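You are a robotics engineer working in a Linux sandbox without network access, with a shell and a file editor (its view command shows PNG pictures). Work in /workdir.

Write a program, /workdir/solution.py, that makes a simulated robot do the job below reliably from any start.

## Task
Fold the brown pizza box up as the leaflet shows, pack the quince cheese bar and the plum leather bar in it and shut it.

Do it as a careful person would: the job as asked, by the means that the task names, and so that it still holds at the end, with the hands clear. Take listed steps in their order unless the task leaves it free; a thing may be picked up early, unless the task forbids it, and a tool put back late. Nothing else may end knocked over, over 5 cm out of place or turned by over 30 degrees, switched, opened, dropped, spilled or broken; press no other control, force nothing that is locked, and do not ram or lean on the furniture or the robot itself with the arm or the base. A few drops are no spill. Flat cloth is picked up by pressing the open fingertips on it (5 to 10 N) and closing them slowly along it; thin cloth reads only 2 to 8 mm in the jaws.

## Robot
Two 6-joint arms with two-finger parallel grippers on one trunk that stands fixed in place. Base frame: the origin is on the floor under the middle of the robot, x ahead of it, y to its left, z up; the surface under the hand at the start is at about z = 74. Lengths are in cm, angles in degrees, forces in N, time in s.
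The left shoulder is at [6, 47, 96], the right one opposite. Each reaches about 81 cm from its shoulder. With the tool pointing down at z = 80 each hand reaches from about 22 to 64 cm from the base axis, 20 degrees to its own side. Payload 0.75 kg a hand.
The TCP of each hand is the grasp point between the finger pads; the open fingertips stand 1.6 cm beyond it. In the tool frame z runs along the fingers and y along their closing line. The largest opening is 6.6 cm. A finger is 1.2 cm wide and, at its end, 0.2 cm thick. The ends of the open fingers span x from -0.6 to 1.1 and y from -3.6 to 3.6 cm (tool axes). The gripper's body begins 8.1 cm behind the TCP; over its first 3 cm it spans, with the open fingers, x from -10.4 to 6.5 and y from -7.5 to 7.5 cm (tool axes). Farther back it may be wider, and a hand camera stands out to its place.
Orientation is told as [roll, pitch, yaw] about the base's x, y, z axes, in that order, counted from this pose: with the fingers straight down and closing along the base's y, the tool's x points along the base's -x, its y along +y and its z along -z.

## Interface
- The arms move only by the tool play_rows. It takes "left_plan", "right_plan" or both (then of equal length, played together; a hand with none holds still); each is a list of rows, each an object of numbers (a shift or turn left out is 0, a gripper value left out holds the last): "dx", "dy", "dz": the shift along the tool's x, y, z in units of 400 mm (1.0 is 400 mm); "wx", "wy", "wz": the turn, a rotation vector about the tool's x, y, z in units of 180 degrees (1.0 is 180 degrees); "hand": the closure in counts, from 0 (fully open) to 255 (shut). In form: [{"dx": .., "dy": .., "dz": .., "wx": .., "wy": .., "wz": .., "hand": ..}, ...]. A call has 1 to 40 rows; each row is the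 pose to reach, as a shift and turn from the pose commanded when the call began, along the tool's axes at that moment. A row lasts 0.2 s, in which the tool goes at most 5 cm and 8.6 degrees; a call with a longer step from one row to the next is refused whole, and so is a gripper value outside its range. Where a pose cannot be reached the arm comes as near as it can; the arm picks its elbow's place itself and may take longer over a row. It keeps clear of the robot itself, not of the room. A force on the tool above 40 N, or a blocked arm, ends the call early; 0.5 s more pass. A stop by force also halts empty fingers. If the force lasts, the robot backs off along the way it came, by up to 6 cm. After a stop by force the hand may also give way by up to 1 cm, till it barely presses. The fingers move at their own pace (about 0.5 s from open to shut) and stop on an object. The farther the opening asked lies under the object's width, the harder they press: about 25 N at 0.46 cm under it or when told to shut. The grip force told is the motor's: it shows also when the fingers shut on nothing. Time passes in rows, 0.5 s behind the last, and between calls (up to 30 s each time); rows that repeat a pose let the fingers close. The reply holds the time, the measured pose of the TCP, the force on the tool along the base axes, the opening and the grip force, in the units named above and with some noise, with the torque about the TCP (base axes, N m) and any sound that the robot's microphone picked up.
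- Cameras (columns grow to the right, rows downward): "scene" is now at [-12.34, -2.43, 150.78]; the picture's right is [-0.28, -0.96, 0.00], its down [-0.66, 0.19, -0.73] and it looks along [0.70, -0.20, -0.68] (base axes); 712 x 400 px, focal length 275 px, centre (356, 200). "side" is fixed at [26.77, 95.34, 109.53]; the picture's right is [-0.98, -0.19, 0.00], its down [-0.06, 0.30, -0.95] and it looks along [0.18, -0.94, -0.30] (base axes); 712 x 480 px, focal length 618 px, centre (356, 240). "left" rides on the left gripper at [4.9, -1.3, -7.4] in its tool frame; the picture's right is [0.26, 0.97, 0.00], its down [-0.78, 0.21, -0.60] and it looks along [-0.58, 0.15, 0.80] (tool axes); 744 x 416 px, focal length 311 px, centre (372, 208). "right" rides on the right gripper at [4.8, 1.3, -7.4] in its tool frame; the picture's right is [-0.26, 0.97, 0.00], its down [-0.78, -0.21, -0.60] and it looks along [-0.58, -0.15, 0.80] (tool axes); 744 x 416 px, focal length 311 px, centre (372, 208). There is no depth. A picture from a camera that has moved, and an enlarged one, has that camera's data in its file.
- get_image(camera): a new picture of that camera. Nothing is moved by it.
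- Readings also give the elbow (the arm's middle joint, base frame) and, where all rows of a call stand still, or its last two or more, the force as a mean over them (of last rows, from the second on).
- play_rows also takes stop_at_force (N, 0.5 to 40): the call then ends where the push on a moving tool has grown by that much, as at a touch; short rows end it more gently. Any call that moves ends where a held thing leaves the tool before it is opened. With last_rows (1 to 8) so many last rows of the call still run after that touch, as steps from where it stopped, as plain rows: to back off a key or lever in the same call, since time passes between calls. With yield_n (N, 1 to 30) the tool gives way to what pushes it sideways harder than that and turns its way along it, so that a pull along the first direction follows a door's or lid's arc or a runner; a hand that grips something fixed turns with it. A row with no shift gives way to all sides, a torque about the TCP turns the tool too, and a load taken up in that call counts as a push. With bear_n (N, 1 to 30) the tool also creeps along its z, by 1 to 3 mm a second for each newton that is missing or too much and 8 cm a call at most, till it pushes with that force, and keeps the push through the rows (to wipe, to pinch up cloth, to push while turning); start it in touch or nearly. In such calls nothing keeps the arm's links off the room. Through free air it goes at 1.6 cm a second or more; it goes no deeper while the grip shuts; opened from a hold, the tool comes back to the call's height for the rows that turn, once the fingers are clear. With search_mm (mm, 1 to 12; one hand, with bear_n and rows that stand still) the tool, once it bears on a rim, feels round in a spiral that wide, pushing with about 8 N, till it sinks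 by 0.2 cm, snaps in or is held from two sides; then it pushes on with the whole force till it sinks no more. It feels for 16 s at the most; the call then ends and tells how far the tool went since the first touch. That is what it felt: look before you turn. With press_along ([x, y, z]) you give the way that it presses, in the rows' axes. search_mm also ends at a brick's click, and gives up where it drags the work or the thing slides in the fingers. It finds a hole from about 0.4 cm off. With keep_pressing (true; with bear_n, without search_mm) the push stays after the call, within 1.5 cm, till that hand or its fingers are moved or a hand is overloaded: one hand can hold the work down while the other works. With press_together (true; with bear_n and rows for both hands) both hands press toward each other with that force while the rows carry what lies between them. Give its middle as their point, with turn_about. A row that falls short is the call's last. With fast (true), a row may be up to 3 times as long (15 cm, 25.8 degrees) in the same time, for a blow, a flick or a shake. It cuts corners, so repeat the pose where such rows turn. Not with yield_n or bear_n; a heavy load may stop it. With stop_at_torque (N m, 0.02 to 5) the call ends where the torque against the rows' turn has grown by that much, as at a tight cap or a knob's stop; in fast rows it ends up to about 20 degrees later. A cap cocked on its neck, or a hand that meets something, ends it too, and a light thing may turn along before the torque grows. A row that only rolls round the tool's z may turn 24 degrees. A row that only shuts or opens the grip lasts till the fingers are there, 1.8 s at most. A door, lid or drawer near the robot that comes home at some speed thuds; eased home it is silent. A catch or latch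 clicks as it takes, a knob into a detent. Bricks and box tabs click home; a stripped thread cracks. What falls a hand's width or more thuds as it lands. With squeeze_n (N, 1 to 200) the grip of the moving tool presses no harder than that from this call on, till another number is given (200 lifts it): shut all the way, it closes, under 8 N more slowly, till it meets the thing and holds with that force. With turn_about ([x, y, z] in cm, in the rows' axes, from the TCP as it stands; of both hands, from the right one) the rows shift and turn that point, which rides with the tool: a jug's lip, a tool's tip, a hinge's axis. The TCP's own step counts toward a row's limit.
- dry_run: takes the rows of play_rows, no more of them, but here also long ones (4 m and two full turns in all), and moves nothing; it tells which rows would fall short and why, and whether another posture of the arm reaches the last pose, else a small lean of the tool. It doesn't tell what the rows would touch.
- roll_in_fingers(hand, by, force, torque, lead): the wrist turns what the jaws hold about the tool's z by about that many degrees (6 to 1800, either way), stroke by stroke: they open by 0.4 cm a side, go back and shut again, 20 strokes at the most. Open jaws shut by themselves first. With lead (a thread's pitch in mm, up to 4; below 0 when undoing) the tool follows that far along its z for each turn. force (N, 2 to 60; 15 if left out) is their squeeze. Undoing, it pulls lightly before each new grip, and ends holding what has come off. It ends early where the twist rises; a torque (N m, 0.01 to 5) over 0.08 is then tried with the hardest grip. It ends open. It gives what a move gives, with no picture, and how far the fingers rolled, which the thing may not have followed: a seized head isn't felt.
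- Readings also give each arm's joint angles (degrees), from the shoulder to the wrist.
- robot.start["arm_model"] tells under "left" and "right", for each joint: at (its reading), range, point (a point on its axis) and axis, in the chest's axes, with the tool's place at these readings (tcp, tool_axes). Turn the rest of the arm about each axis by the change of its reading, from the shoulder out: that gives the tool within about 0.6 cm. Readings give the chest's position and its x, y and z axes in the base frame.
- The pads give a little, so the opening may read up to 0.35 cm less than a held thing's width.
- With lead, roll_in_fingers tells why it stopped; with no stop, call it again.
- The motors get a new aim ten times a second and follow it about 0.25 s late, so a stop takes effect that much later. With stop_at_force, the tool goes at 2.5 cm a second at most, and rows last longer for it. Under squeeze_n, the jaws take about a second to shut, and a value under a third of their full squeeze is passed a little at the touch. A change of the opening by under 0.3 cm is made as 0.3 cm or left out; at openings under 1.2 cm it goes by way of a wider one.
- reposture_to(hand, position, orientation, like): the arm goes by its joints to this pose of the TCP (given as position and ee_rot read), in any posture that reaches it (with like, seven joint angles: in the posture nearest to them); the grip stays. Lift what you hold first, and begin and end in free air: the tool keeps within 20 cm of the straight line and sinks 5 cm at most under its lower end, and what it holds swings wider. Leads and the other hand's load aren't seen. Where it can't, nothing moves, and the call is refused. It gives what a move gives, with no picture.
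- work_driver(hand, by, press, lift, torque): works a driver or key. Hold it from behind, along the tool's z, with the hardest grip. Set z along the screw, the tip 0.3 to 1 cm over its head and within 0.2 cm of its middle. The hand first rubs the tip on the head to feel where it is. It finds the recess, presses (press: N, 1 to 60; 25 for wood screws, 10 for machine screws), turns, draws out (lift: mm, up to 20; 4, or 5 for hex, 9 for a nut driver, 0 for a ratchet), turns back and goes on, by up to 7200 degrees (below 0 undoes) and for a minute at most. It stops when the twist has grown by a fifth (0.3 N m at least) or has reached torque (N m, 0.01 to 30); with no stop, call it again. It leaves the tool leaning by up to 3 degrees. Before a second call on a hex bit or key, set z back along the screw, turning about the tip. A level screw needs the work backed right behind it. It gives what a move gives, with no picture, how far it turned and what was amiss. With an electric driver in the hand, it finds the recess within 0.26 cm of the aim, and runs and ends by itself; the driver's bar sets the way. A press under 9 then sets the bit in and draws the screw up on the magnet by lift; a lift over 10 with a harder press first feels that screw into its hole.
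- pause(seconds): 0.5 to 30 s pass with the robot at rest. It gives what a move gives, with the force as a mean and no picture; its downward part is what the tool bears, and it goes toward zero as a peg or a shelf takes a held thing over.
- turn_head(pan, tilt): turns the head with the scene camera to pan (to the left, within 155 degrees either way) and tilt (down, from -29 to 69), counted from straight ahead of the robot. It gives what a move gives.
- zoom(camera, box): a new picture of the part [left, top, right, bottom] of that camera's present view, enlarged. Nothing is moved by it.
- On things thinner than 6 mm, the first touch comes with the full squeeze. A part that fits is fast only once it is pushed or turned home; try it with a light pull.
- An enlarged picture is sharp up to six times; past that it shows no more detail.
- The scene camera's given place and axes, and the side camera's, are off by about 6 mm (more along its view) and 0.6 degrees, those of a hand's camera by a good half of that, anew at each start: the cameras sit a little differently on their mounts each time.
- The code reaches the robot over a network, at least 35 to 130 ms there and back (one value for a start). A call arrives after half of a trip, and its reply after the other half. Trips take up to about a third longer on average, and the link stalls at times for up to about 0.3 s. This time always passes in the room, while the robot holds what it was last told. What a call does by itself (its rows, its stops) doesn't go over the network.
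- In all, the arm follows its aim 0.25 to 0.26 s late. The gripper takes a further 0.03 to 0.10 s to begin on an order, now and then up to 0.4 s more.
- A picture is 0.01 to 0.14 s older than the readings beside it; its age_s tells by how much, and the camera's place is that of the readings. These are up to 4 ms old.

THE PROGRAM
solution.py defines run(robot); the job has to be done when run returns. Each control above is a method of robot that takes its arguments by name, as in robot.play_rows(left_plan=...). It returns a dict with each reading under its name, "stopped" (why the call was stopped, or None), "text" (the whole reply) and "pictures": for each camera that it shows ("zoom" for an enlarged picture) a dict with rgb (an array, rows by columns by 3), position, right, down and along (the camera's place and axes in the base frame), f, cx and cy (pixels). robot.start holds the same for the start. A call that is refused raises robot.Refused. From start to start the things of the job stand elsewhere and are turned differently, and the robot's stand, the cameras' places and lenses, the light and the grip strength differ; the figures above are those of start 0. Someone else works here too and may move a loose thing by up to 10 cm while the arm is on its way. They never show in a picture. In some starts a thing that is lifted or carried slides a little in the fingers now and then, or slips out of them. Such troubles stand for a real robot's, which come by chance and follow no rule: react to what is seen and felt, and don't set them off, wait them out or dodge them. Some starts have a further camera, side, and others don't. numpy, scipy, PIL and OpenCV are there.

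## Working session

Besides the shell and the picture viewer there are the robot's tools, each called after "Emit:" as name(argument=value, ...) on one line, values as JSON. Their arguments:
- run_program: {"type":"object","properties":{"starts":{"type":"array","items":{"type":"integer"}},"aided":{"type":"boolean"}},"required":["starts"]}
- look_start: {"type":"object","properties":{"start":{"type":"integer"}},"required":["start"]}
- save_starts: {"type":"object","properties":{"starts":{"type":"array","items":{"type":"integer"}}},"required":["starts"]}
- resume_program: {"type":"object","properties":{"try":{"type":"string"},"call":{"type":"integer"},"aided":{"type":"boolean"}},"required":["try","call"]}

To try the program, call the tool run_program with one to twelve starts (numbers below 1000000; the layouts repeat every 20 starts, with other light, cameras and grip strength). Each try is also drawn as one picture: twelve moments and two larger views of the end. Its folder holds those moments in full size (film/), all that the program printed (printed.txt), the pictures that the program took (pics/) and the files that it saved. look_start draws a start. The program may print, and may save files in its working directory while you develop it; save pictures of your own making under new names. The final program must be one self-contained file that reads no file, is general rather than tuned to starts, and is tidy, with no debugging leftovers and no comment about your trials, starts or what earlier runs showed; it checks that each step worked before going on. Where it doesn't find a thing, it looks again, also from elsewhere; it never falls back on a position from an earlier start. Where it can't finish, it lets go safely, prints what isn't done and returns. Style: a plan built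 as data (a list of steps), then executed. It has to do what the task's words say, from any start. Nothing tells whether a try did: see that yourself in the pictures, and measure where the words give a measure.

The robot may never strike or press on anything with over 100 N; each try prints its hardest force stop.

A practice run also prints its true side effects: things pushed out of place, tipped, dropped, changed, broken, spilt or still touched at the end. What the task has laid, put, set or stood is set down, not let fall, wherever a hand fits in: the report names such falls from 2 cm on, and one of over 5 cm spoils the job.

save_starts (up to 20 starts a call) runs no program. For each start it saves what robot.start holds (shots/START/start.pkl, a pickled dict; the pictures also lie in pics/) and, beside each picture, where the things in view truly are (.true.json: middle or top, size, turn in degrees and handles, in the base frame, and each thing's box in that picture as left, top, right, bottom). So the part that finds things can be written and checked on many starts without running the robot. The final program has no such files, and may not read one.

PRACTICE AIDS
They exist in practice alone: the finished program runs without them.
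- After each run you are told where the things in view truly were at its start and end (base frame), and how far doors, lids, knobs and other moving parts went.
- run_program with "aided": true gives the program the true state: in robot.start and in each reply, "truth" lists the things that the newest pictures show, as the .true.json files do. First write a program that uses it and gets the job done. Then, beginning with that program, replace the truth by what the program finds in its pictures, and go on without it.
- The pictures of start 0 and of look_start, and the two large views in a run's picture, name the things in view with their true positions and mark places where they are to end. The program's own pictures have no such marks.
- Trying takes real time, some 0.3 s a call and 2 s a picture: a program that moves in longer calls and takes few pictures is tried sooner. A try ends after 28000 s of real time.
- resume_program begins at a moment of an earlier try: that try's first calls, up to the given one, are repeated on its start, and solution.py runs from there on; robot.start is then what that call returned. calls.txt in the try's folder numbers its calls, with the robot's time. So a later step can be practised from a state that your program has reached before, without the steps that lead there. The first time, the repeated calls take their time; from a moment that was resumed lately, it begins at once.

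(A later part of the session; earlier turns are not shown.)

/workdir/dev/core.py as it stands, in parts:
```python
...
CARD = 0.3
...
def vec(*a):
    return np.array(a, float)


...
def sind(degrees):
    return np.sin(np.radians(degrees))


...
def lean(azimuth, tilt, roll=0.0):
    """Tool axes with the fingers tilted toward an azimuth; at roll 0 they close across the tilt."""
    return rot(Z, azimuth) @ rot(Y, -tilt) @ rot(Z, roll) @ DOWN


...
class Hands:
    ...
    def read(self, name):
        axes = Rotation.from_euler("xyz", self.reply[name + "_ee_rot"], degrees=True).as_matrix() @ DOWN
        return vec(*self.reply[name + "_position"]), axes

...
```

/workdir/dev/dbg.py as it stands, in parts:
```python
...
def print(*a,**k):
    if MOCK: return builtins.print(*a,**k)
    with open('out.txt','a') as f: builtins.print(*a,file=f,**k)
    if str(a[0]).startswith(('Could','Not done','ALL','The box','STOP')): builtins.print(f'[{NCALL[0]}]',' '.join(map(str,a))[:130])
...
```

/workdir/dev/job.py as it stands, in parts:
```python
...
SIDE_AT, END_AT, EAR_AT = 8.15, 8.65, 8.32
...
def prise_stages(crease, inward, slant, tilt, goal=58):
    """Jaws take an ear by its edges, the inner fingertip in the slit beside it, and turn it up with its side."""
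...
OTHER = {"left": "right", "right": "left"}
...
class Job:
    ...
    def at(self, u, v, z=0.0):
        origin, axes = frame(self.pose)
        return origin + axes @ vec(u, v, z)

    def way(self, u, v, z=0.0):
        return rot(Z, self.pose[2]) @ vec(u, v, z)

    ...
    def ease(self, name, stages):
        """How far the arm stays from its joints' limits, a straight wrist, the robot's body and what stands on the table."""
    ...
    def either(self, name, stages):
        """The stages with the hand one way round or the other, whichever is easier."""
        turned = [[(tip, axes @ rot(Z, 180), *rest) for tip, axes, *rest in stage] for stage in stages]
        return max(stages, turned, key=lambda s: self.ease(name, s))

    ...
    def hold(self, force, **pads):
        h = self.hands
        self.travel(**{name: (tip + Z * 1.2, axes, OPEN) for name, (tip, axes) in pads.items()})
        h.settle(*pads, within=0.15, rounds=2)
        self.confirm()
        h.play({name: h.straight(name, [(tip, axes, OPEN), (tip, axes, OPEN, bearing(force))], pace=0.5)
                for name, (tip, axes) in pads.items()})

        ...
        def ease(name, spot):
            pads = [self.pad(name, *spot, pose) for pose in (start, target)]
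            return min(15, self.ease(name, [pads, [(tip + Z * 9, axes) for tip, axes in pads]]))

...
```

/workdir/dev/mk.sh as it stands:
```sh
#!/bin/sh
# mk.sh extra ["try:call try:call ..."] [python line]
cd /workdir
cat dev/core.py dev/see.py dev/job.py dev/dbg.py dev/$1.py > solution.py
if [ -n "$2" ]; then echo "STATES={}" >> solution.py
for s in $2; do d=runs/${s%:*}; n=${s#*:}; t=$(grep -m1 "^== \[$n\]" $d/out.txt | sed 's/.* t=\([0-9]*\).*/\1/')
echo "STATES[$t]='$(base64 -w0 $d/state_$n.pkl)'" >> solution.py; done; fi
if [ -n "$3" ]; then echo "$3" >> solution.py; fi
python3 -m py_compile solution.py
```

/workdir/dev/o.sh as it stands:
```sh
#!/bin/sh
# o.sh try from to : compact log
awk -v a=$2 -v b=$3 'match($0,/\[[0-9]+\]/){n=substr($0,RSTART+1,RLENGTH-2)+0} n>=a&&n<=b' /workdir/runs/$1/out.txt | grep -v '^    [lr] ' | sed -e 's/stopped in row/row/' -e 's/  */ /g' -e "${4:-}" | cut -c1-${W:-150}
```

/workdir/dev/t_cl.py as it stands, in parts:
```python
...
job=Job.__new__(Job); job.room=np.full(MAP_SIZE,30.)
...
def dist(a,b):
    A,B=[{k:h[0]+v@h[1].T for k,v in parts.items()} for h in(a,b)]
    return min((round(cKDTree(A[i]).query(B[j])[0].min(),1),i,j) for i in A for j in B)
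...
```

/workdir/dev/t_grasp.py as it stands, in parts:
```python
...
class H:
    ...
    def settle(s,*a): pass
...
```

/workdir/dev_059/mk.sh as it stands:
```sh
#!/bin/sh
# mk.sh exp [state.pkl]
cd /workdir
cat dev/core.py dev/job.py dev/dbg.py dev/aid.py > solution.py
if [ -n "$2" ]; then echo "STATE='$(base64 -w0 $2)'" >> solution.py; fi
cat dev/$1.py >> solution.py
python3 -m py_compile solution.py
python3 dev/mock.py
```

View /tmp/m.png

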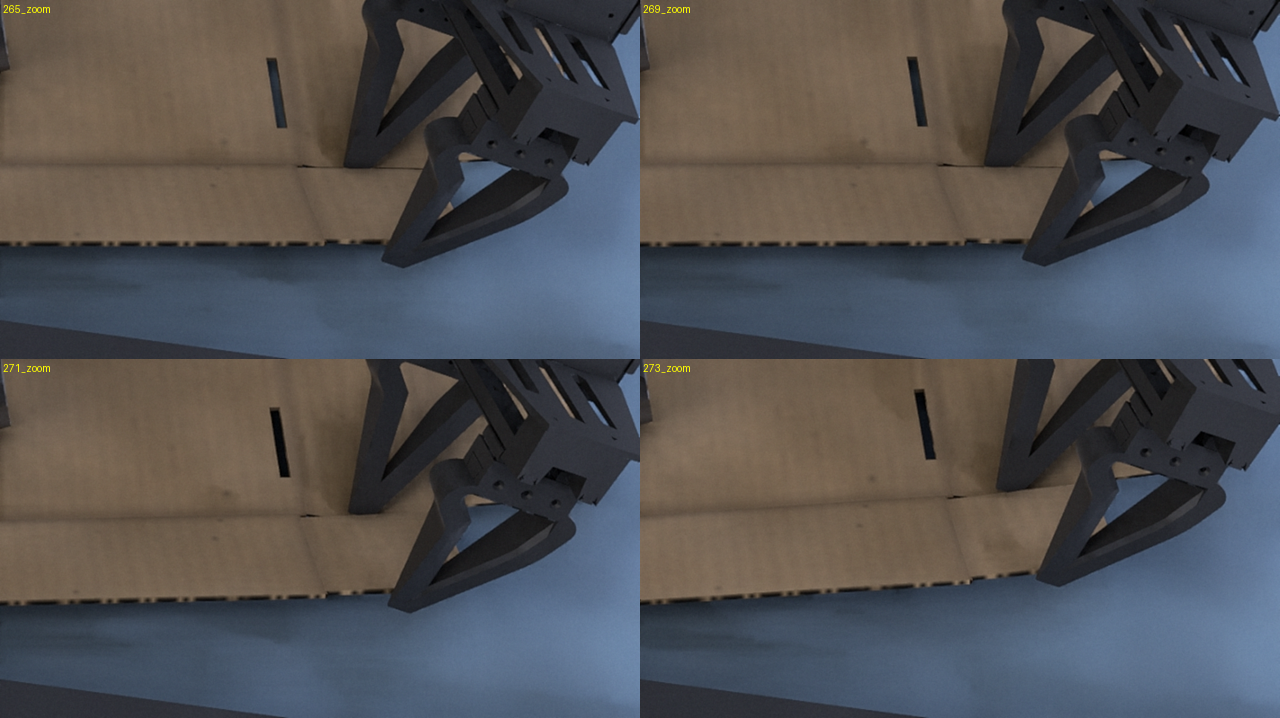

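```bash
cd /workdir
cat > /tmp/c.py <<'E'
import sys; sys.argv=['x']; __name__='m'
exec(open('/workdir/dev/t_cl.py').read())
for sign,poses in((-1,(vec(38.1,-4,8),vec(40.5,-2,4),vec(36.8,-7,12))),(1,(vec(32.5,2,4),vec(30,5,0),vec(35,-1,8)))):
  for u,v,t in((0,4,30),(2.5,0,30),(2.5,-1.5,40),(3.5,-1.5,40),(3.5,-3,45),(3.5,0,40),(3.5,2,40)):
    out=[]
    for pose in poses:
      job.pose=pose; name="left" if sign>0 else "right"; o=OTHER[name]
      st=job.either(name,prise_stages(job.at(sign*SIDE_AT,sign*10.6),job.way(-sign,0),14 if sign>0 else 20,-1.5))
      pad=(job.at(sign*u,-sign*v,.55),lean(pose[2]+90*job.hands.arms[o].side,t))
      d=min(dist(p,pad) for p in st[0]+st[3][::10]+st[4]); out.append(f'{d[0]} {d[1]}/{d[2]} e{job.ease(o,[[pad,(pad[0]+Z*9,pad[1])]]):.0f}')
    print(sign,u,v,t,*out,sep='  ')
E
python3 /tmp/c.py
```

```text
-1  0  4  30  9.0 cam/house e26  9.0 cam/house e25  9.0 cam/house e24
-1  2.5  0  30  4.9 cam/house e23  4.9 cam/house e23  4.9 cam/house e20
-1  2.5  -1.5  40  6.3 cam/house e21  6.3 cam/house e22  6.3 cam/house e18
-1  3.5  -1.5  40  6.3 cam/house e20  6.3 cam/house e23  6.3 cam/house e17
-1  3.5  -3  45  6.2 cam/house e19  6.2 cam/house e21  6.2 cam/house e15
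-1  3.5  0  40  7.8 cam/house e20  7.8 cam/house e24  7.8 cam/house e16
-1  3.5  2  40  9.8 cam/house e19  9.8 cam/house e25  9.8 cam/house e15
1  0  4  30  4.2 house/house e29  4.2 house/house e25  4.2 house/house e30
1  2.5  0  30  0.4 house/house e24  0.4 house/house e23  0.4 house/house e24
1  2.5  -1.5  40  1.6 house/house e23  1.6 house/house e23  1.6 house/house e23
1  3.5  -1.5  40  1.6 house/house e22  1.6 house/house e22  1.6 house/house e22
1  3.5  -3  45  1.5 house/house e20  1.5 house/house e20  1.5 house/house e20
1  3.5  0  40  3.0 house/house e24  3.0 house/house e24  3.0 house/house e23
1  3.5  2  40  5.0 house/house e26  5.0 house/house e25  5.0 house/house e25
```

```bash
cd /workdir; python3 - <<'E'
import sys; sys.path.insert(0,'/workdir/dev'); from ed import E
j=E('job')
j.rep('def pad(self, name, u, v, pose=None):','def pad(self, name, u, v, pose=None, tilt=30):')
j.rep('vec(u, v, CARD + 0.25), lean(pose[2] + 90 * self.hands.arms[name].side, 30)','vec(u, v, CARD + 0.5 * sind(tilt)), lean(pose[2] + 90 * self.hands.arms[name].side, tilt)')
j.rep('self.hold(12, **{OTHER[name]: self.pad(OTHER[name], 0, -4 * sign)})','self.hold(16, **{OTHER[name]: self.pad(OTHER[name], 3 * sign, -3, tilt=40)})')
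j.rep('''            h.settle("left", within=0.5, rounds=1)
''','''            if h.force("left") < 18:
                h.settle("left", within=0.5, rounds=1)
''')
j.rep('np.linalg.norm(h.reply[name + "_ft_force"])','h.force(name)')
E('core').rep('''    def motors(self, name):
        told''','''    def force(self, name):
        return np.linalg.norm(self.reply[name + "_ft_force"])

    def motors(self, name):
        told''')
E
sh dev/mk.sh x1 "077_start11:198"
```

```text
(no output)
```

Emit:
resume_program(try="077_start11", call=198, aided=true)

```text
start 11: the program ran to its end; ended at 374 s after 38 calls; force stops 0; side effects: sweets box is still touched; picture: runs/080_start11/film.png
truly, at the start (base frame, cm): brown pizza box middle [37.1, 17.1, 74.1], turned 18.0 degrees; quince cheese bar middle [40.9, -15.6, 74.8], turned -92.0 degrees; brown pizza box inside top [37.1, 17.2, 74.3], turned 18.0 degrees; plum leather bar middle [51.7, -4.3, 74.8], turned 145.0 degrees; brown pizza box back wall middle [33.6, 28.1, 74.1], turned to -0.0 degrees (shut 90.0, open 0.0); brown pizza box left back ear middle [23.2, 24.5, 74.1], turned to 0.0 degrees (shut 90.0, open 0.0); brown pizza box right back ear middle [44.2, 31.2, 74.1], turned to 0.0 degrees (shut 90.0, open 0.0); brown pizza box left side middle [26.6, 13.7, 74.1], turned to -0.0 degrees (shut 90.0, open 0.0); brown pizza box right side middle [47.7, 20.4, 74.1], turned to -0.0 degrees (shut 90.0, open 0.0); brown pizza box left front ear middle [30.0, 3.0, 74.1], turned to -0.0 degrees (shut 90.0, open 0.0); brown pizza box lid middle [30.3, 38.6, 74.1], turned to 0.0 degrees (shut 90.0, open 0.0); brown pizza box front wall middle [40.6, 6.1, 74.1], turned to -0.0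 degrees (shut 90.0, open 0.0); brown pizza box left lid wing middle [20.7, 36.0, 74.1], turned to 0.0 degrees (shut 90.0, open 0.0); brown pizza box right lid wing middle [39.6, 42.0, 74.1], turned to 0.0 degrees (shut 90.0, open 0.0); brown pizza box inner wall middle [42.6, -0.1, 74.1], turned to -0.0 degrees (shut 90.0, open 0.0); brown pizza box right front ear middle [51.1, 9.7, 74.1], turned to -0.0 degrees (shut 90.0, open 0.0)
truly, at the end (base frame, cm): brown pizza box middle [38.2, -3.9, 74.1], turned 8.0 degrees; quince cheese bar middle [49.8, -33.1, 74.8], turned -90.0 degrees; brown pizza box inside top [38.1, -3.7, 74.3], turned 8.0 degrees; plum leather bar middle [56.1, -13.7, 74.8], turned -179.0 degrees; brown pizza box left front ear middle [29.0, -16.6, 75.2], turned to -0.1 degrees (shut 90.0, open 0.0); brown pizza box left side middle [27.4, -5.5, 75.2], turned to 20.7 degrees (shut 90.0, open 0.0); brown pizza box front wall middle [39.8, -15.4, 74.1], turned to -0.0 degrees (shut 90.0, open 0.0); brown pizza box right side middle [46.4, -2.7, 77.1], turned to 86.5 degrees (shut 90.0, open 0.0); brown pizza box wall top middle [40.3, -18.6, 74.2], turned to 0.6 degrees (shut 90.0, open 0.0); brown pizza box inner wall middle [40.7, -21.7, 74.2], turned to 0.2 degrees (shut 90.0, open 0.0); brown pizza box back wall middle [36.5, 7.6, 74.2], turned to 0.0 degrees (shut 90.0, open 0.0); brown pizza box right front ear middle [49.1, -13.5, 77.0], turned to -21.9 degrees (shut 90.0, open 0.0); brown pizza box left back ear middle [25.8, 5.7, 75.2], turned to 0.8 degrees (shut 90.0, open 0.0); brown pizza box right back ear middle [45.9, 8.4, 77.0], turned to -22.1 degrees (shut 90.0, open 0.0); brown pizza box lid middle [34.9, 18.5, 74.2],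 turned to -0.0 degrees (shut 90.0, open 0.0); brown pizza box left lid wing middle [25.0, 17.4, 74.2], turned to 0.5 degrees (shut 90.0, open 0.0)
truly, parts that move: brown pizza box back wall turns from 90 (shut) to 0 (open) degrees: -0 at the start, -0 to 0.1 on the way, 0 at the end; brown pizza box left back ear turns from 90 (shut) to 0 (open) degrees: 0 at the start, 0 to 0.8 on the way, 0.8 at the end; brown pizza box right back ear turns from 90 (shut) to 0 (open) degrees: 0 at the start, -22.1 to 0 on the way, -22.1 at the end; brown pizza box left side turns from 90 (shut) to 0 (open) degrees: -0 at the start, -0 to 44.8 on the way, 20.7 at the end; brown pizza box right side turns from 90 (shut) to 0 (open) degrees: -0 at the start, -0 to 87.1 on the way, 86.5 at the end; brown pizza box left front ear turns from 90 (shut) to 0 (open) degrees: -0 at the start, -2.3 to 3.8 on the way, -0.1 at the end; brown pizza box lid turns from 90 (shut) to 0 (open) degrees: 0 at the start, 0 to 0 on the way, -0 at the end; brown pizza box front wall turns from 90 (shut) to 0 (open) degrees: -0 at the start, -0.6 to 2 on the way, -0 at the end
```

```bash
cd /workdir; d=$(ls runs | tail -1); W=200 sh dev/o.sh $d 220 250 | sed -e 's/FBE.*FaS=[0-9]*//'
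```

```text
 [223] fold l:e -0.2,0.0,0.1 F 3,-3,20 o6.55 r:e 0.1,-0.1,0.0 F 10,9,-4 o5.13 |  NS=27 @38.2,-3.9 9 t0
 [224] open l:e -0.1,0.1,0.1 F 1,-2,21 o6.54 r:e -0.0,-0.1,0.2 F 11,6,-6 o6.59 |  NS=27 @38.2,-3.8 9 t0
 [225] leave l:e -0.2,0.1,0.1 F 2,-3,20 o6.54 r:e -0.1,-0.1,-0.1 F 10,7,-9 o6.59 |  NS=27 @38.2,-3.8 9 t0
 [227] leave l:e -0.2,0.1,0.1 F 2,-1,22 o6.54 r:e -0.3,-0.2,-0.3 F -3,1,-15 o6.59 |  NS=26 @38.2,-3.8 9 t0
 [229] leave l:e -0.3,0.0,0.1 F 1,-3,21 o6.55 r:e -0.5,-0.2,-0.5 F 1,3,-18 o6.59 |  NFE=4 NS=21 @38.2,-3.9 8 t0
 [231] leave l:e -0.3,0.0,0.1 F 2,-3,19 o6.55 r:e -0.3,-0.2,-0.0 F -1,-0,-8 o6.59 |  NS=21 @38.2,-3.9 8 t0
 [233] leave l:e -0.3,0.0,0.1 F 2,-3,20 o6.55 r:e -0.3,-0.0,-0.1 F -1,0,-7 o6.59 |  NS=21 @38.2,-3.9 8 t0
 [235] leave l:e -0.3,0.0,0.1 F 2,-3,21 o6.55 r:e -0.3,-0.0,-0.1 F 1,1,-8 o6.59 |  NS=21 @38.2,-3.9 8 t0
```

```bash
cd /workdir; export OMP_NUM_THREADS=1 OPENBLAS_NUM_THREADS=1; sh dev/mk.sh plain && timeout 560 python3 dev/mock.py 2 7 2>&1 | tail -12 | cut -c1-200
```

```text
2 plays 553 p [ 56. -15.  90.] q [ 50. -33.   0.] ok
7 plays 552 p [ 50. -33.   0.] q [ 32. -44.   0.] ok
```

Emit:
run_program(starts=[22,24,27,30,32,37,38,20,34,36,25,33], aided=true)

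```text
start 22: the program ran to its end; ended at 1253 s after 639 calls; force stops 0; side effects: none; picture: runs/081_start22/film.png
truly, at the start (base frame, cm): brown pizza box middle [43.5, 22.1, 74.1], turned 16.0 degrees; quince cheese bar middle [33.9, -9.5, 74.8], turned -86.0 degrees; brown pizza box inside top [43.4, 22.2, 74.3], turned 16.0 degrees; plum leather bar middle [47.1, -7.2, 74.8], turned 124.0 degrees; brown pizza box left side middle [32.8, 19.1, 74.1], turned to -0.0 degrees (shut 90.0, open 0.0); brown pizza box left back ear middle [29.8, 29.9, 74.1], turned to 0.0 degrees (shut 90.0, open 0.0); brown pizza box back wall middle [40.3, 33.2, 74.1], turned to -0.0 degrees (shut 90.0, open 0.0); brown pizza box left front ear middle [35.9, 8.2, 74.1], turned to -0.0 degrees (shut 90.0, open 0.0); brown pizza box front wall middle [46.6, 10.9, 74.1], turned to -0.0 degrees (shut 90.0, open 0.0); brown pizza box wall top middle [47.5, 7.8, 74.1], turned to -0.0 degrees (shut 90.0, open 0.0); brown pizza box right side middle [54.1, 25.1, 74.1], turned to -0.0 degrees (shut 90.0, open 0.0); brown pizza box inner wall middle [48.3, 4.7, 74.1], turned to -0.0 degrees (shut 90.0, open 0.0); brown pizza box right back ear middle [51.1, 35.9, 74.1], turned to 0.0 degrees (shut 90.0, open 0.0); brown pizza box left lid wing middle [27.7, 41.5, 74.1], turned to 0.0 degrees (shut 90.0, open 0.0); brown pizza box right front ear middle [57.2, 14.2, 74.1], turned to -0.0 degrees (shut 90.0, open 0.0); brown pizza box lid middle [37.4, 43.9, 74.1], turned to 0.0 degrees (shut 90.0, open 0.0)
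truly, at the end (base frame, cm): brown pizza box middle [35.9, -12.0, 74.1], turned 4.0 degrees; quince cheese bar middle [39.0, -11.4, 75.1], turned 4.0 degrees; brown pizza box inside top [35.8, -11.8, 74.3], turned 4.0 degrees; plum leather bar middle [33.0, -12.0, 75.1], turned -177.0 degrees; brown pizza box wall top middle [36.5, -20.3, 80.0], turned to 78.6 degrees (shut 90.0, open 0.0); brown pizza box left front ear middle [31.3, -20.7, 77.1], turned to 89.6 degrees (shut 90.0, open 0.0); brown pizza box front wall middle [36.5, -20.6, 77.1], turned to 89.6 degrees (shut 90.0, open 0.0); brown pizza box lid flap middle [36.4, -19.5, 77.8], turned to 89.5 degrees (shut 90.0, open 0.0); brown pizza box inner wall middle [36.5, -19.9, 77.2], turned to 100.6 degrees (shut 90.0, open 0.0); brown pizza box right front ear middle [41.7, -19.9, 77.1], turned to 89.6 degrees (shut 90.0, open 0.0); brown pizza box lid middle [35.8, -11.4, 80.1], turned to 90.4 degrees (shut 90.0, open 0.0); brown pizza box left lid wing middle [28.3, -12.3, 77.8], turned to 93.1 degrees (shut 90.0, open 0.0); brown pizza box left side middle [27.7, -12.6, 77.1], turned to 89.1 degrees (shut 90.0, open 0.0); brown pizza box right lid wing middle [43.4, -11.2, 77.8], turned to 93.8 degrees (shut 90.0, open 0.0); brown pizza box right side middle [44.0, -11.4, 77.1], turned to 89.1 degrees (shut 90.0, open 0.0); brown pizza box left back ear middle [30.0, -4.1, 77.1], turned to 91.0 degrees (shut 90.0, open 0.0)
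truly, parts that move: brown pizza box left side turns from 90 (shut) to 0 (open) degrees: -0 at the start, -0 to 150.3 on the way, 89.1 at the end; brown pizza box left back ear turns from 90 (shut) to 0 (open) degrees: 0 at the start, -30.1 to 172 on the way, 91 at the end; brown pizza box back wall turns from 90 (shut) to 0 (open) degrees: -0 at the start, -2.6 to 90.5 on the way, 88.7 at the end; brown pizza box left front ear turns from 90 (shut) to 0 (open) degrees: -0 at the start, -29.9 to 172 on the way, 89.6 at the end; brown pizza box front wall turns from 90 (shut) to 0 (open) degrees: -0 at the start, -1.6 to 90.4 on the way, 89.6 at the end; brown pizza box wall top turns from 90 (shut) to 0 (open) degrees: -0 at the start, -0.3 to 89.1 on the way, 78.6 at the end; brown pizza box right side turns from 90 (shut) to 0 (open) degrees: -0 at the start, -0 to 150.7 on the way, 89.1 at the end; brown pizza box inner wall turns from 90 (shut) to 0 (open) degrees: -0 at the start, -0 to 106.1 on the way, 100.6 at the end
[639] The box is folded, packed and shut.

start 24: the program ran to its end; ended at 521 s after 290 calls; force stops 0; side effects: none; picture: runs/081_start24/film.png
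truly, at the start (base frame, cm): brown pizza box middle [43.6, 7.5, 74.1], turned -14.0 degrees; quince cheese bar middle [50.6, -26.1, 74.8], turned 36.0 degrees; brown pizza box inside top [43.6, 7.6, 74.3], turned -14.0 degrees; plum leather bar middle [61.8, -9.4, 74.8], turned 165.0 degrees; brown pizza box left side middle [32.8, 10.1, 74.1], turned to -0.0 degrees (shut 90.0, open 0.0); brown pizza box inner wall middle [39.2, -10.0, 74.1], turned to -0.0 degrees (shut 90.0, open 0.0); brown pizza box left back ear middle [35.5, 21.1, 74.1], turned to 0.0 degrees (shut 90.0, open 0.0); brown pizza box wall top middle [40.0, -6.9, 74.1], turned to -0.0 degrees (shut 90.0, open 0.0); brown pizza box left front ear middle [30.1, -0.8, 74.1], turned to -0.0 degrees (shut 90.0, open 0.0); brown pizza box right front ear middle [51.6, -6.1, 74.1], turned to -0.0 degrees (shut 90.0, open 0.0); brown pizza box back wall middle [46.3, 18.7, 74.1], turned to -0.0 degrees (shut 90.0, open 0.0); brown pizza box front wall middle [40.8, -3.8, 74.1], turned to -0.0 degrees (shut 90.0, open 0.0); brown pizza box left lid wing middle [39.4, 32.2, 74.1], turned to 0.0 degrees (shut 90.0, open 0.0); brown pizza box right side middle [54.3, 4.8, 74.1], turned to -0.0 degrees (shut 90.0, open 0.0); brown pizza box lid middle [49.0, 29.4, 74.1], turned to 0.0 degrees (shut 90.0, open 0.0); brown pizza box right back ear middle [57.0, 15.7, 74.1], turned to 0.0 degrees (shut 90.0, open 0.0)
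truly, at the end (base frame, cm): brown pizza box middle [33.5, 2.3, 74.2], turned 5.0 degrees; quince cheese bar middle [50.5, -33.1, 74.8], turned 87.0 degrees; brown pizza box inside top [33.5, 2.5, 74.3], turned 5.0 degrees; plum leather bar middle [61.8, -9.4, 74.8], turned 165.0 degrees; brown pizza box lid flap middle [30.6, 35.4, 74.2], turned to 0.0 degrees (shut 90.0, open 0.0); brown pizza box lid middle [31.5, 24.8, 74.1], turned to -0.0 degrees (shut 90.0, open 0.0); brown pizza box right lid wing middle [41.4, 26.1, 74.2], turned to 0.0 degrees (shut 90.0, open 0.0); brown pizza box left lid wing middle [21.5, 24.3, 74.2], turned to 0.1 degrees (shut 90.0, open 0.0); brown pizza box inner wall middle [35.1, -15.6, 74.2], turned to -0.0 degrees (shut 90.0, open 0.0); brown pizza box right back ear middle [42.1, 14.4, 76.6], turned to 0.4 degrees (shut 90.0, open 0.0); brown pizza box back wall middle [32.5, 13.8, 74.1], turned to -0.0 degrees (shut 90.0, open 0.0); brown pizza box wall top middle [34.8, -12.5, 74.2], turned to 0.1 degrees (shut 90.0, open 0.0); brown pizza box left back ear middle [21.5, 12.6, 74.2], turned to 0.0 degrees (shut 90.0, open 0.0); brown pizza box front wall middle [34.5, -9.2, 74.2], turned to 0.0 degrees (shut 90.0, open 0.0); brown pizza box left front ear middle [23.5, -9.9, 74.2], turned to 0.1 degrees (shut 90.0, open 0.0); brown pizza box right front ear middle [44.1, -8.1, 76.6], turned to 0.0 degrees (shut 90.0, open 0.0)
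truly, parts that move: brown pizza box left side turns from 90 (shut) to 0 (open) degrees: -0 at the start, -0 to -0 on the way, 0 at the end; brown pizza box inner wall turns from 90 (shut) to 0 (open) degrees: -0 at the start, -0 to -0 on the way, -0 at the end; brown pizza box left back ear turns from 90 (shut) to 0 (open) degrees: 0 at the start, 0 to 0.1 on the way, 0 at the end; brown pizza box wall top turns from 90 (shut) to 0 (open) degrees: -0 at the start, -0 to 0.1 on the way, 0.1 at the end; brown pizza box left front ear turns from 90 (shut) to 0 (open) degrees: -0 at the start, -0 to 0.2 on the way, 0.1 at the end; brown pizza box right front ear turns from 90 (shut) to 0 (open) degrees: -0 at the start, -0 to -0 on the way, 0 at the end; brown pizza box back wall turns from 90 (shut) to 0 (open) degrees: -0 at the start, -0 to 0.1 on the way, -0 at the end; brown pizza box front wall turns from 90 (shut) to 0 (open) degrees: -0 at the start, -0 to 0.2 on the way, 0 at the end
[290] Not done: fold the far side up; fold the near side up; turn the back ears in; lift the end of the inner wall; turn the front ears

start 27: the program ran to its end; ended at 1288 s after 658 calls; force stops 4, the hardest at 40 N; side effects: none; picture: runs/081_start27/film.png
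truly, at the start (base frame, cm): brown pizza box middle [40.4, -0.6, 74.1], turned -13.0 degrees; quince cheese bar middle [22.9, -22.2, 74.8], turned 150.0 degrees; brown pizza box inside top [40.5, -0.4, 74.3], turned -13.0 degrees; plum leather bar middle [46.5, -25.1, 74.8], turned -68.0 degrees; brown pizza box left side middle [29.6, 1.9, 74.1], turned to -0.0 degrees (shut 90.0, open 0.0); brown pizza box left back ear middle [32.1, 12.8, 74.1], turned to 0.0 degrees (shut 90.0, open 0.0); brown pizza box back wall middle [43.0, 10.7, 74.1], turned to -0.0 degrees (shut 90.0, open 0.0); brown pizza box left front ear middle [27.2, -9.1, 74.1], turned to -0.0 degrees (shut 90.0, open 0.0); brown pizza box front wall middle [37.9, -11.9, 74.1], turned to -0.0 degrees (shut 90.0, open 0.0); brown pizza box right side middle [51.2, -3.0, 74.1], turned to -0.0 degrees (shut 90.0, open 0.0); brown pizza box inner wall middle [36.5, -18.2, 74.1], turned to -0.0 degrees (shut 90.0, open 0.0); brown pizza box right back ear middle [53.7, 8.0, 74.1], turned to 0.0 degrees (shut 90.0, open 0.0); brown pizza box wall top middle [37.2, -15.0, 74.1], turned to -0.0 degrees (shut 90.0, open 0.0); brown pizza box left lid wing middle [35.8, 24.0, 74.1], turned to 0.0 degrees (shut 90.0, open 0.0); brown pizza box lid middle [45.4, 21.5, 74.1], turned to 0.0 degrees (shut 90.0, open 0.0); brown pizza box right front ear middle [48.7, -14.0, 74.1], turned to -0.0 degrees (shut 90.0, open 0.0)
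truly, at the end (base frame, cm): brown pizza box middle [35.8, -0.3, 74.2], turned 0.0 degrees; quince cheese bar middle [30.6, -43.8, 74.8], turned -90.0 degrees; brown pizza box inside top [35.8, -0.1, 74.3], turned 0.0 degrees; plum leather bar middle [50.3, -32.7, 74.8], turned -90.0 degrees; brown pizza box lid flap middle [36.0, 32.9, 74.2], turned to 1.2 degrees (shut 90.0, open 0.0); brown pizza box left lid wing middle [26.0, 22.7, 74.2], turned to 0.2 degrees (shut 90.0, open 0.0); brown pizza box lid middle [35.9, 22.3, 74.2], turned to -0.1 degrees (shut 90.0, open 0.0); brown pizza box wall top middle [35.8, -12.6, 79.1], turned to 33.0 degrees (shut 90.0, open 0.0); brown pizza box right lid wing middle [45.9, 22.6, 74.2], turned to 0.1 degrees (shut 90.0, open 0.0); brown pizza box inner wall middle [35.8, -9.9, 80.3], turned to 77.0 degrees (shut 90.0, open 0.0); brown pizza box front wall middle [35.8, -10.8, 76.5], turned to 52.0 degrees (shut 90.0, open 0.0); brown pizza box left front ear middle [30.4, -8.7, 77.3], turned to 88.4 degrees (shut 90.0, open 0.0); brown pizza box back wall middle [35.9, 11.3, 74.2], turned to 0.1 degrees (shut 90.0, open 0.0); brown pizza box left back ear middle [30.4, 8.2, 77.3], turned to 87.2 degrees (shut 90.0, open 0.0); brown pizza box right front ear middle [41.3, -8.7, 77.3], turned to 88.3 degrees (shut 90.0, open 0.0); brown pizza box right back ear middle [41.4, 8.1, 77.3], turned to 88.2 degrees (shut 90.0, open 0.0)
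truly, parts that move: brown pizza box left side turns from 90 (shut) to 0 (open) degrees: -0 at the start, -0 to 150 on the way, 88.1 at the end; brown pizza box left back ear turns from 90 (shut) to 0 (open) degrees: 0 at the start, -29.6 to 172 on the way, 87.2 at the end; brown pizza box back wall turns from 90 (shut) to 0 (open) degrees: -0 at the start, -2.7 to 1.4 on the way, 0.1 at the end; brown pizza box left front ear turns from 90 (shut) to 0 (open) degrees: -0 at the start, -29.5 to 172 on the way, 88.4 at the end; brown pizza box front wall turns from 90 (shut) to 0 (open) degrees: -0 at the start, -2 to 90.5 on the way, 52 at the end; brown pizza box right side turns from 90 (shut) to 0 (open) degrees: -0 at the start, -0 to 149.6 on the way, 88 at the end; brown pizza box inner wall turns from 90 (shut) to 0 (open) degrees: -0 at the start, -0 to 130.1 on the way, 77 at the end; brown pizza box right back ear turns from 90 (shut) to 0 (open) degrees: 0 at the start, -28.3 to 172 on the way, 88.2 at the end
[482] Could not roll the front wall over the ears and lock its tabs at this go: stopped in row 2 (right hand): the force on the tool pas
[545] Could not roll the front wall over the ears and lock its tabs at this go: stopped in row 2 (right hand): the force on the tool pas
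[595] Could not roll the front wall over the ears and lock its tabs at this go: stopped in row 2 (right hand): the force on the tool pas
[658] Not done: roll the front wall over the ears and lock its tabs; fold the back wall up; fold the near wing; fold the far wing; fold

start 30: the program ran to its end; ended at 1167 s after 588 calls; force stops 1, the hardest at 40 N; side effects: none; picture: runs/081_start30/film.png
truly, at the start (base frame, cm): brown pizza box middle [31.9, 11.3, 74.1], turned -7.0 degrees; quince cheese bar middle [26.0, -18.7, 74.8], turned 66.0 degrees; brown pizza box inside top [31.9, 11.5, 74.3], turned -7.0 degrees; plum leather bar middle [56.8, -10.6, 74.8], turned 22.0 degrees; brown pizza box back wall middle [33.4, 22.8, 74.1], turned to -0.0 degrees (shut 90.0, open 0.0); brown pizza box right back ear middle [44.3, 21.1, 74.1], turned to 0.0 degrees (shut 90.0, open 0.0); brown pizza box right side middle [42.8, 9.9, 74.1], turned to -0.0 degrees (shut 90.0, open 0.0); brown pizza box lid middle [34.8, 33.8, 74.1], turned to 0.0 degrees (shut 90.0, open 0.0); brown pizza box left back ear middle [22.4, 23.9, 74.1], turned to 0.0 degrees (shut 90.0, open 0.0); brown pizza box right lid wing middle [44.7, 32.8, 74.1], turned to 0.0 degrees (shut 90.0, open 0.0); brown pizza box inner wall middle [29.6, -6.5, 74.1], turned to -0.0 degrees (shut 90.0, open 0.0); brown pizza box left side middle [20.9, 12.7, 74.1], turned to -0.0 degrees (shut 90.0, open 0.0); brown pizza box wall top middle [30.0, -3.4, 74.1], turned to -0.0 degrees (shut 90.0, open 0.0); brown pizza box front wall middle [30.4, -0.2, 74.1], turned to -0.0 degrees (shut 90.0, open 0.0); brown pizza box right front ear middle [41.4, -1.3, 74.1], turned to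 -0.0 degrees (shut 90.0, open 0.0); brown pizza box left lid wing middle [24.9, 35.4, 74.1], turned to 0.0 degrees (shut 90.0, open 0.0)
truly, at the end (base frame, cm): brown pizza box middle [35.0, -12.3, 74.1], turned 4.0 degrees; quince cheese bar middle [38.3, -12.1, 75.1], turned -174.0 degrees; brown pizza box inside top [35.0, -12.1, 74.3], turned 4.0 degrees; plum leather bar middle [32.3, -12.1, 75.1], turned 4.0 degrees; brown pizza box wall top middle [35.5, -20.6, 80.0], turned to 82.2 degrees (shut 90.0, open 0.0); brown pizza box left front ear middle [30.3, -21.0, 77.1], turned to 89.6 degrees (shut 90.0, open 0.0); brown pizza box lid flap middle [35.5, -19.8, 78.3], turned to 89.8 degrees (shut 90.0, open 0.0); brown pizza box front wall middle [35.5, -21.0, 77.1], turned to 89.6 degrees (shut 90.0, open 0.0); brown pizza box inner wall middle [35.5, -20.3, 77.2], turned to 97.0 degrees (shut 90.0, open 0.0); brown pizza box right front ear middle [40.7, -20.3, 77.1], turned to 89.6 degrees (shut 90.0, open 0.0); brown pizza box lid middle [34.9, -11.6, 80.3], turned to 89.7 degrees (shut 90.0, open 0.0); brown pizza box left lid wing middle [27.4, -12.5, 78.1], turned to 92.1 degrees (shut 90.0, open 0.0); brown pizza box left side middle [26.8, -12.8, 77.1], turned to 89.1 degrees (shut 90.0, open 0.0); brown pizza box right lid wing middle [42.4, -11.6, 78.1], turned to 96.2 degrees (shut 90.0, open 0.0); brown pizza box right side middle [43.2, -11.8, 77.1], turned to 89.1 degrees (shut 90.0, open 0.0); brown pizza box left back ear middle [29.2, -4.3, 77.1], turned to 89.7 degrees (shut 90.0, open 0.0)
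truly, parts that move: brown pizza box back wall turns from 90 (shut) to 0 (open) degrees: -0 at the start, -2.5 to 90.5 on the way, 87.7 at the end; brown pizza box right back ear turns from 90 (shut) to 0 (open) degrees: 0 at the start, -34.1 to 172 on the way, 92.4 at the end; brown pizza box right side turns from 90 (shut) to 0 (open) degrees: -0 at the start, -0 to 150.9 on the way, 89.1 at the end; brown pizza box lid turns from 90 (shut) to 0 (open) degrees: 0 at the start, -1.6 to 89.8 on the way, 89.7 at the end; brown pizza box left back ear turns from 90 (shut) to 0 (open) degrees: 0 at the start, -37.1 to 172 on the way, 89.7 at the end; brown pizza box right lid wing turns from 90 (shut) to 0 (open) degrees: 0 at the start, 0 to 172 on the way, 96.2 at the end; brown pizza box inner wall turns from 90 (shut) to 0 (open) degrees: -0 at the start, -0 to 103.6 on the way, 97 at the end; brown pizza box left side turns from 90 (shut) to 0 (open) degrees: -0 at the start, -0 to 151.7 on the way, 89.1 at the end
[225] Could not fold the near side up at this go: stopped (right hand): the held thing left the tool; the commanded pose is now the meas
[588] The box is folded, packed and shut.

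start 32: the program ran to its end; ended at 1277 s after 655 calls; force stops 1, the hardest at 40 N; side effects: none; picture: runs/081_start32/film.png
truly, at the start (base frame, cm): brown pizza box middle [36.0, 9.9, 74.1], turned -25.0 degrees; quince cheese bar middle [43.2, -14.2, 74.8], turned 40.0 degrees; brown pizza box inside top [36.0, 10.1, 74.3], turned -25.0 degrees; plum leather bar middle [56.2, -13.2, 74.8], turned 14.0 degrees; brown pizza box back wall middle [40.9, 20.4, 74.1], turned to -0.0 degrees (shut 90.0, open 0.0); brown pizza box right back ear middle [50.8, 15.4, 74.1], turned to 0.0 degrees (shut 90.0, open 0.0); brown pizza box lid middle [45.6, 30.4, 74.1], turned to 0.0 degrees (shut 90.0, open 0.0); brown pizza box left back ear middle [30.8, 24.8, 74.1], turned to 0.0 degrees (shut 90.0, open 0.0); brown pizza box right lid wing middle [54.8, 26.4, 74.1], turned to 0.0 degrees (shut 90.0, open 0.0); brown pizza box right side middle [46.0, 5.2, 74.1], turned to -0.0 degrees (shut 90.0, open 0.0); brown pizza box left lid wing middle [36.8, 35.0, 74.1], turned to 0.0 degrees (shut 90.0, open 0.0); brown pizza box left side middle [26.0, 14.7, 74.1], turned to -0.0 degrees (shut 90.0, open 0.0); brown pizza box inner wall middle [28.3, -6.4, 74.1], turned to -0.0 degrees (shut 90.0, open 0.0); brown pizza box wall top middle [29.6, -3.5, 74.1], turned to -0.0 degrees (shut 90.0, open 0.0); brown pizza box right front ear middle [41.1, -5.0, 74.1], turned to -0.0 degrees (shut 90.0, open 0.0); brown pizza box front wall middle [31.0, -0.5, 74.1], turned to -0.0 degrees (shut 90.0, open 0.0)
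truly, at the end (base frame, cm): brown pizza box middle [36.6, -2.6, 74.2], turned 1.0 degrees; quince cheese bar middle [50.6, -33.3, 74.8], turned 90.0 degrees; brown pizza box inside top [36.6, -2.5, 74.3], turned 1.0 degrees; plum leather bar middle [56.5, -13.0, 74.8], turned 0.0 degrees; brown pizza box lid flap middle [35.7, 30.6, 74.2], turned to 0.6 degrees (shut 90.0, open 0.0); brown pizza box wall top middle [36.9, -14.9, 79.1], turned to 35.6 degrees (shut 90.0, open 0.0); brown pizza box left lid wing middle [26.0, 20.1, 74.2], turned to 0.2 degrees (shut 90.0, open 0.0); brown pizza box lid middle [36.0, 20.0, 74.2], turned to -0.1 degrees (shut 90.0, open 0.0); brown pizza box inner wall middle [36.8, -12.2, 80.4], turned to 72.2 degrees (shut 90.0, open 0.0); brown pizza box front wall middle [36.9, -13.1, 76.4], turned to 51.9 degrees (shut 90.0, open 0.0); brown pizza box right lid wing middle [46.0, 20.6, 74.2], turned to 0.1 degrees (shut 90.0, open 0.0); brown pizza box left front ear middle [31.4, -11.2, 77.2], turned to 88.6 degrees (shut 90.0, open 0.0); brown pizza box right front ear middle [42.4, -10.9, 77.4], turned to 88.4 degrees (shut 90.0, open 0.0); brown pizza box back wall middle [36.3, 8.9, 74.2], turned to 0.1 degrees (shut 90.0, open 0.0); brown pizza box left back ear middle [31.0, 5.5, 77.2], turned to 90.7 degrees (shut 90.0, open 0.0); brown pizza box right back ear middle [41.9, 5.8, 77.4], turned to 91.2 degrees (shut 90.0, open 0.0)
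truly, parts that move: brown pizza box back wall turns from 90 (shut) to 0 (open) degrees: -0 at the start, -2.4 to 0.4 on the way, 0.1 at the end; brown pizza box right back ear turns from 90 (shut) to 0 (open) degrees: 0 at the start, -25.5 to 172 on the way, 91.2 at the end; brown pizza box lid turns from 90 (shut) to 0 (open) degrees: 0 at the start, -0.2 to 1.4 on the way, -0.1 at the end; brown pizza box left back ear turns from 90 (shut) to 0 (open) degrees: 0 at the start, -29.3 to 172 on the way, 90.7 at the end; brown pizza box right lid wing turns from 90 (shut) to 0 (open) degrees: 0 at the start, 0 to 0.1 on the way, 0.1 at the end; brown pizza box right side turns from 90 (shut) to 0 (open) degrees: -0 at the start, -0 to 148.4 on the way, 87.8 at the end; brown pizza box left lid wing turns from 90 (shut) to 0 (open) degrees: 0 at the start, 0 to 0.2 on the way, 0.2 at the end; brown pizza box left side turns from 90 (shut) to 0 (open) degrees: -0 at the start, -0 to 149.8 on the way, 87.8 at the end
[492] Could not roll the front wall over the ears and lock its tabs at this go: stopped in row 2 (right hand): the force on the tool pas
[655] Not done: roll the front wall over the ears and lock its tabs; fold the back wall up; fold the near wing; fold the far wing; fold

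start 37: the program ran to its end; ended at 1213 s after 633 calls; force stops 1, the hardest at 40 N; side effects: none; picture: runs/081_start37/film.png
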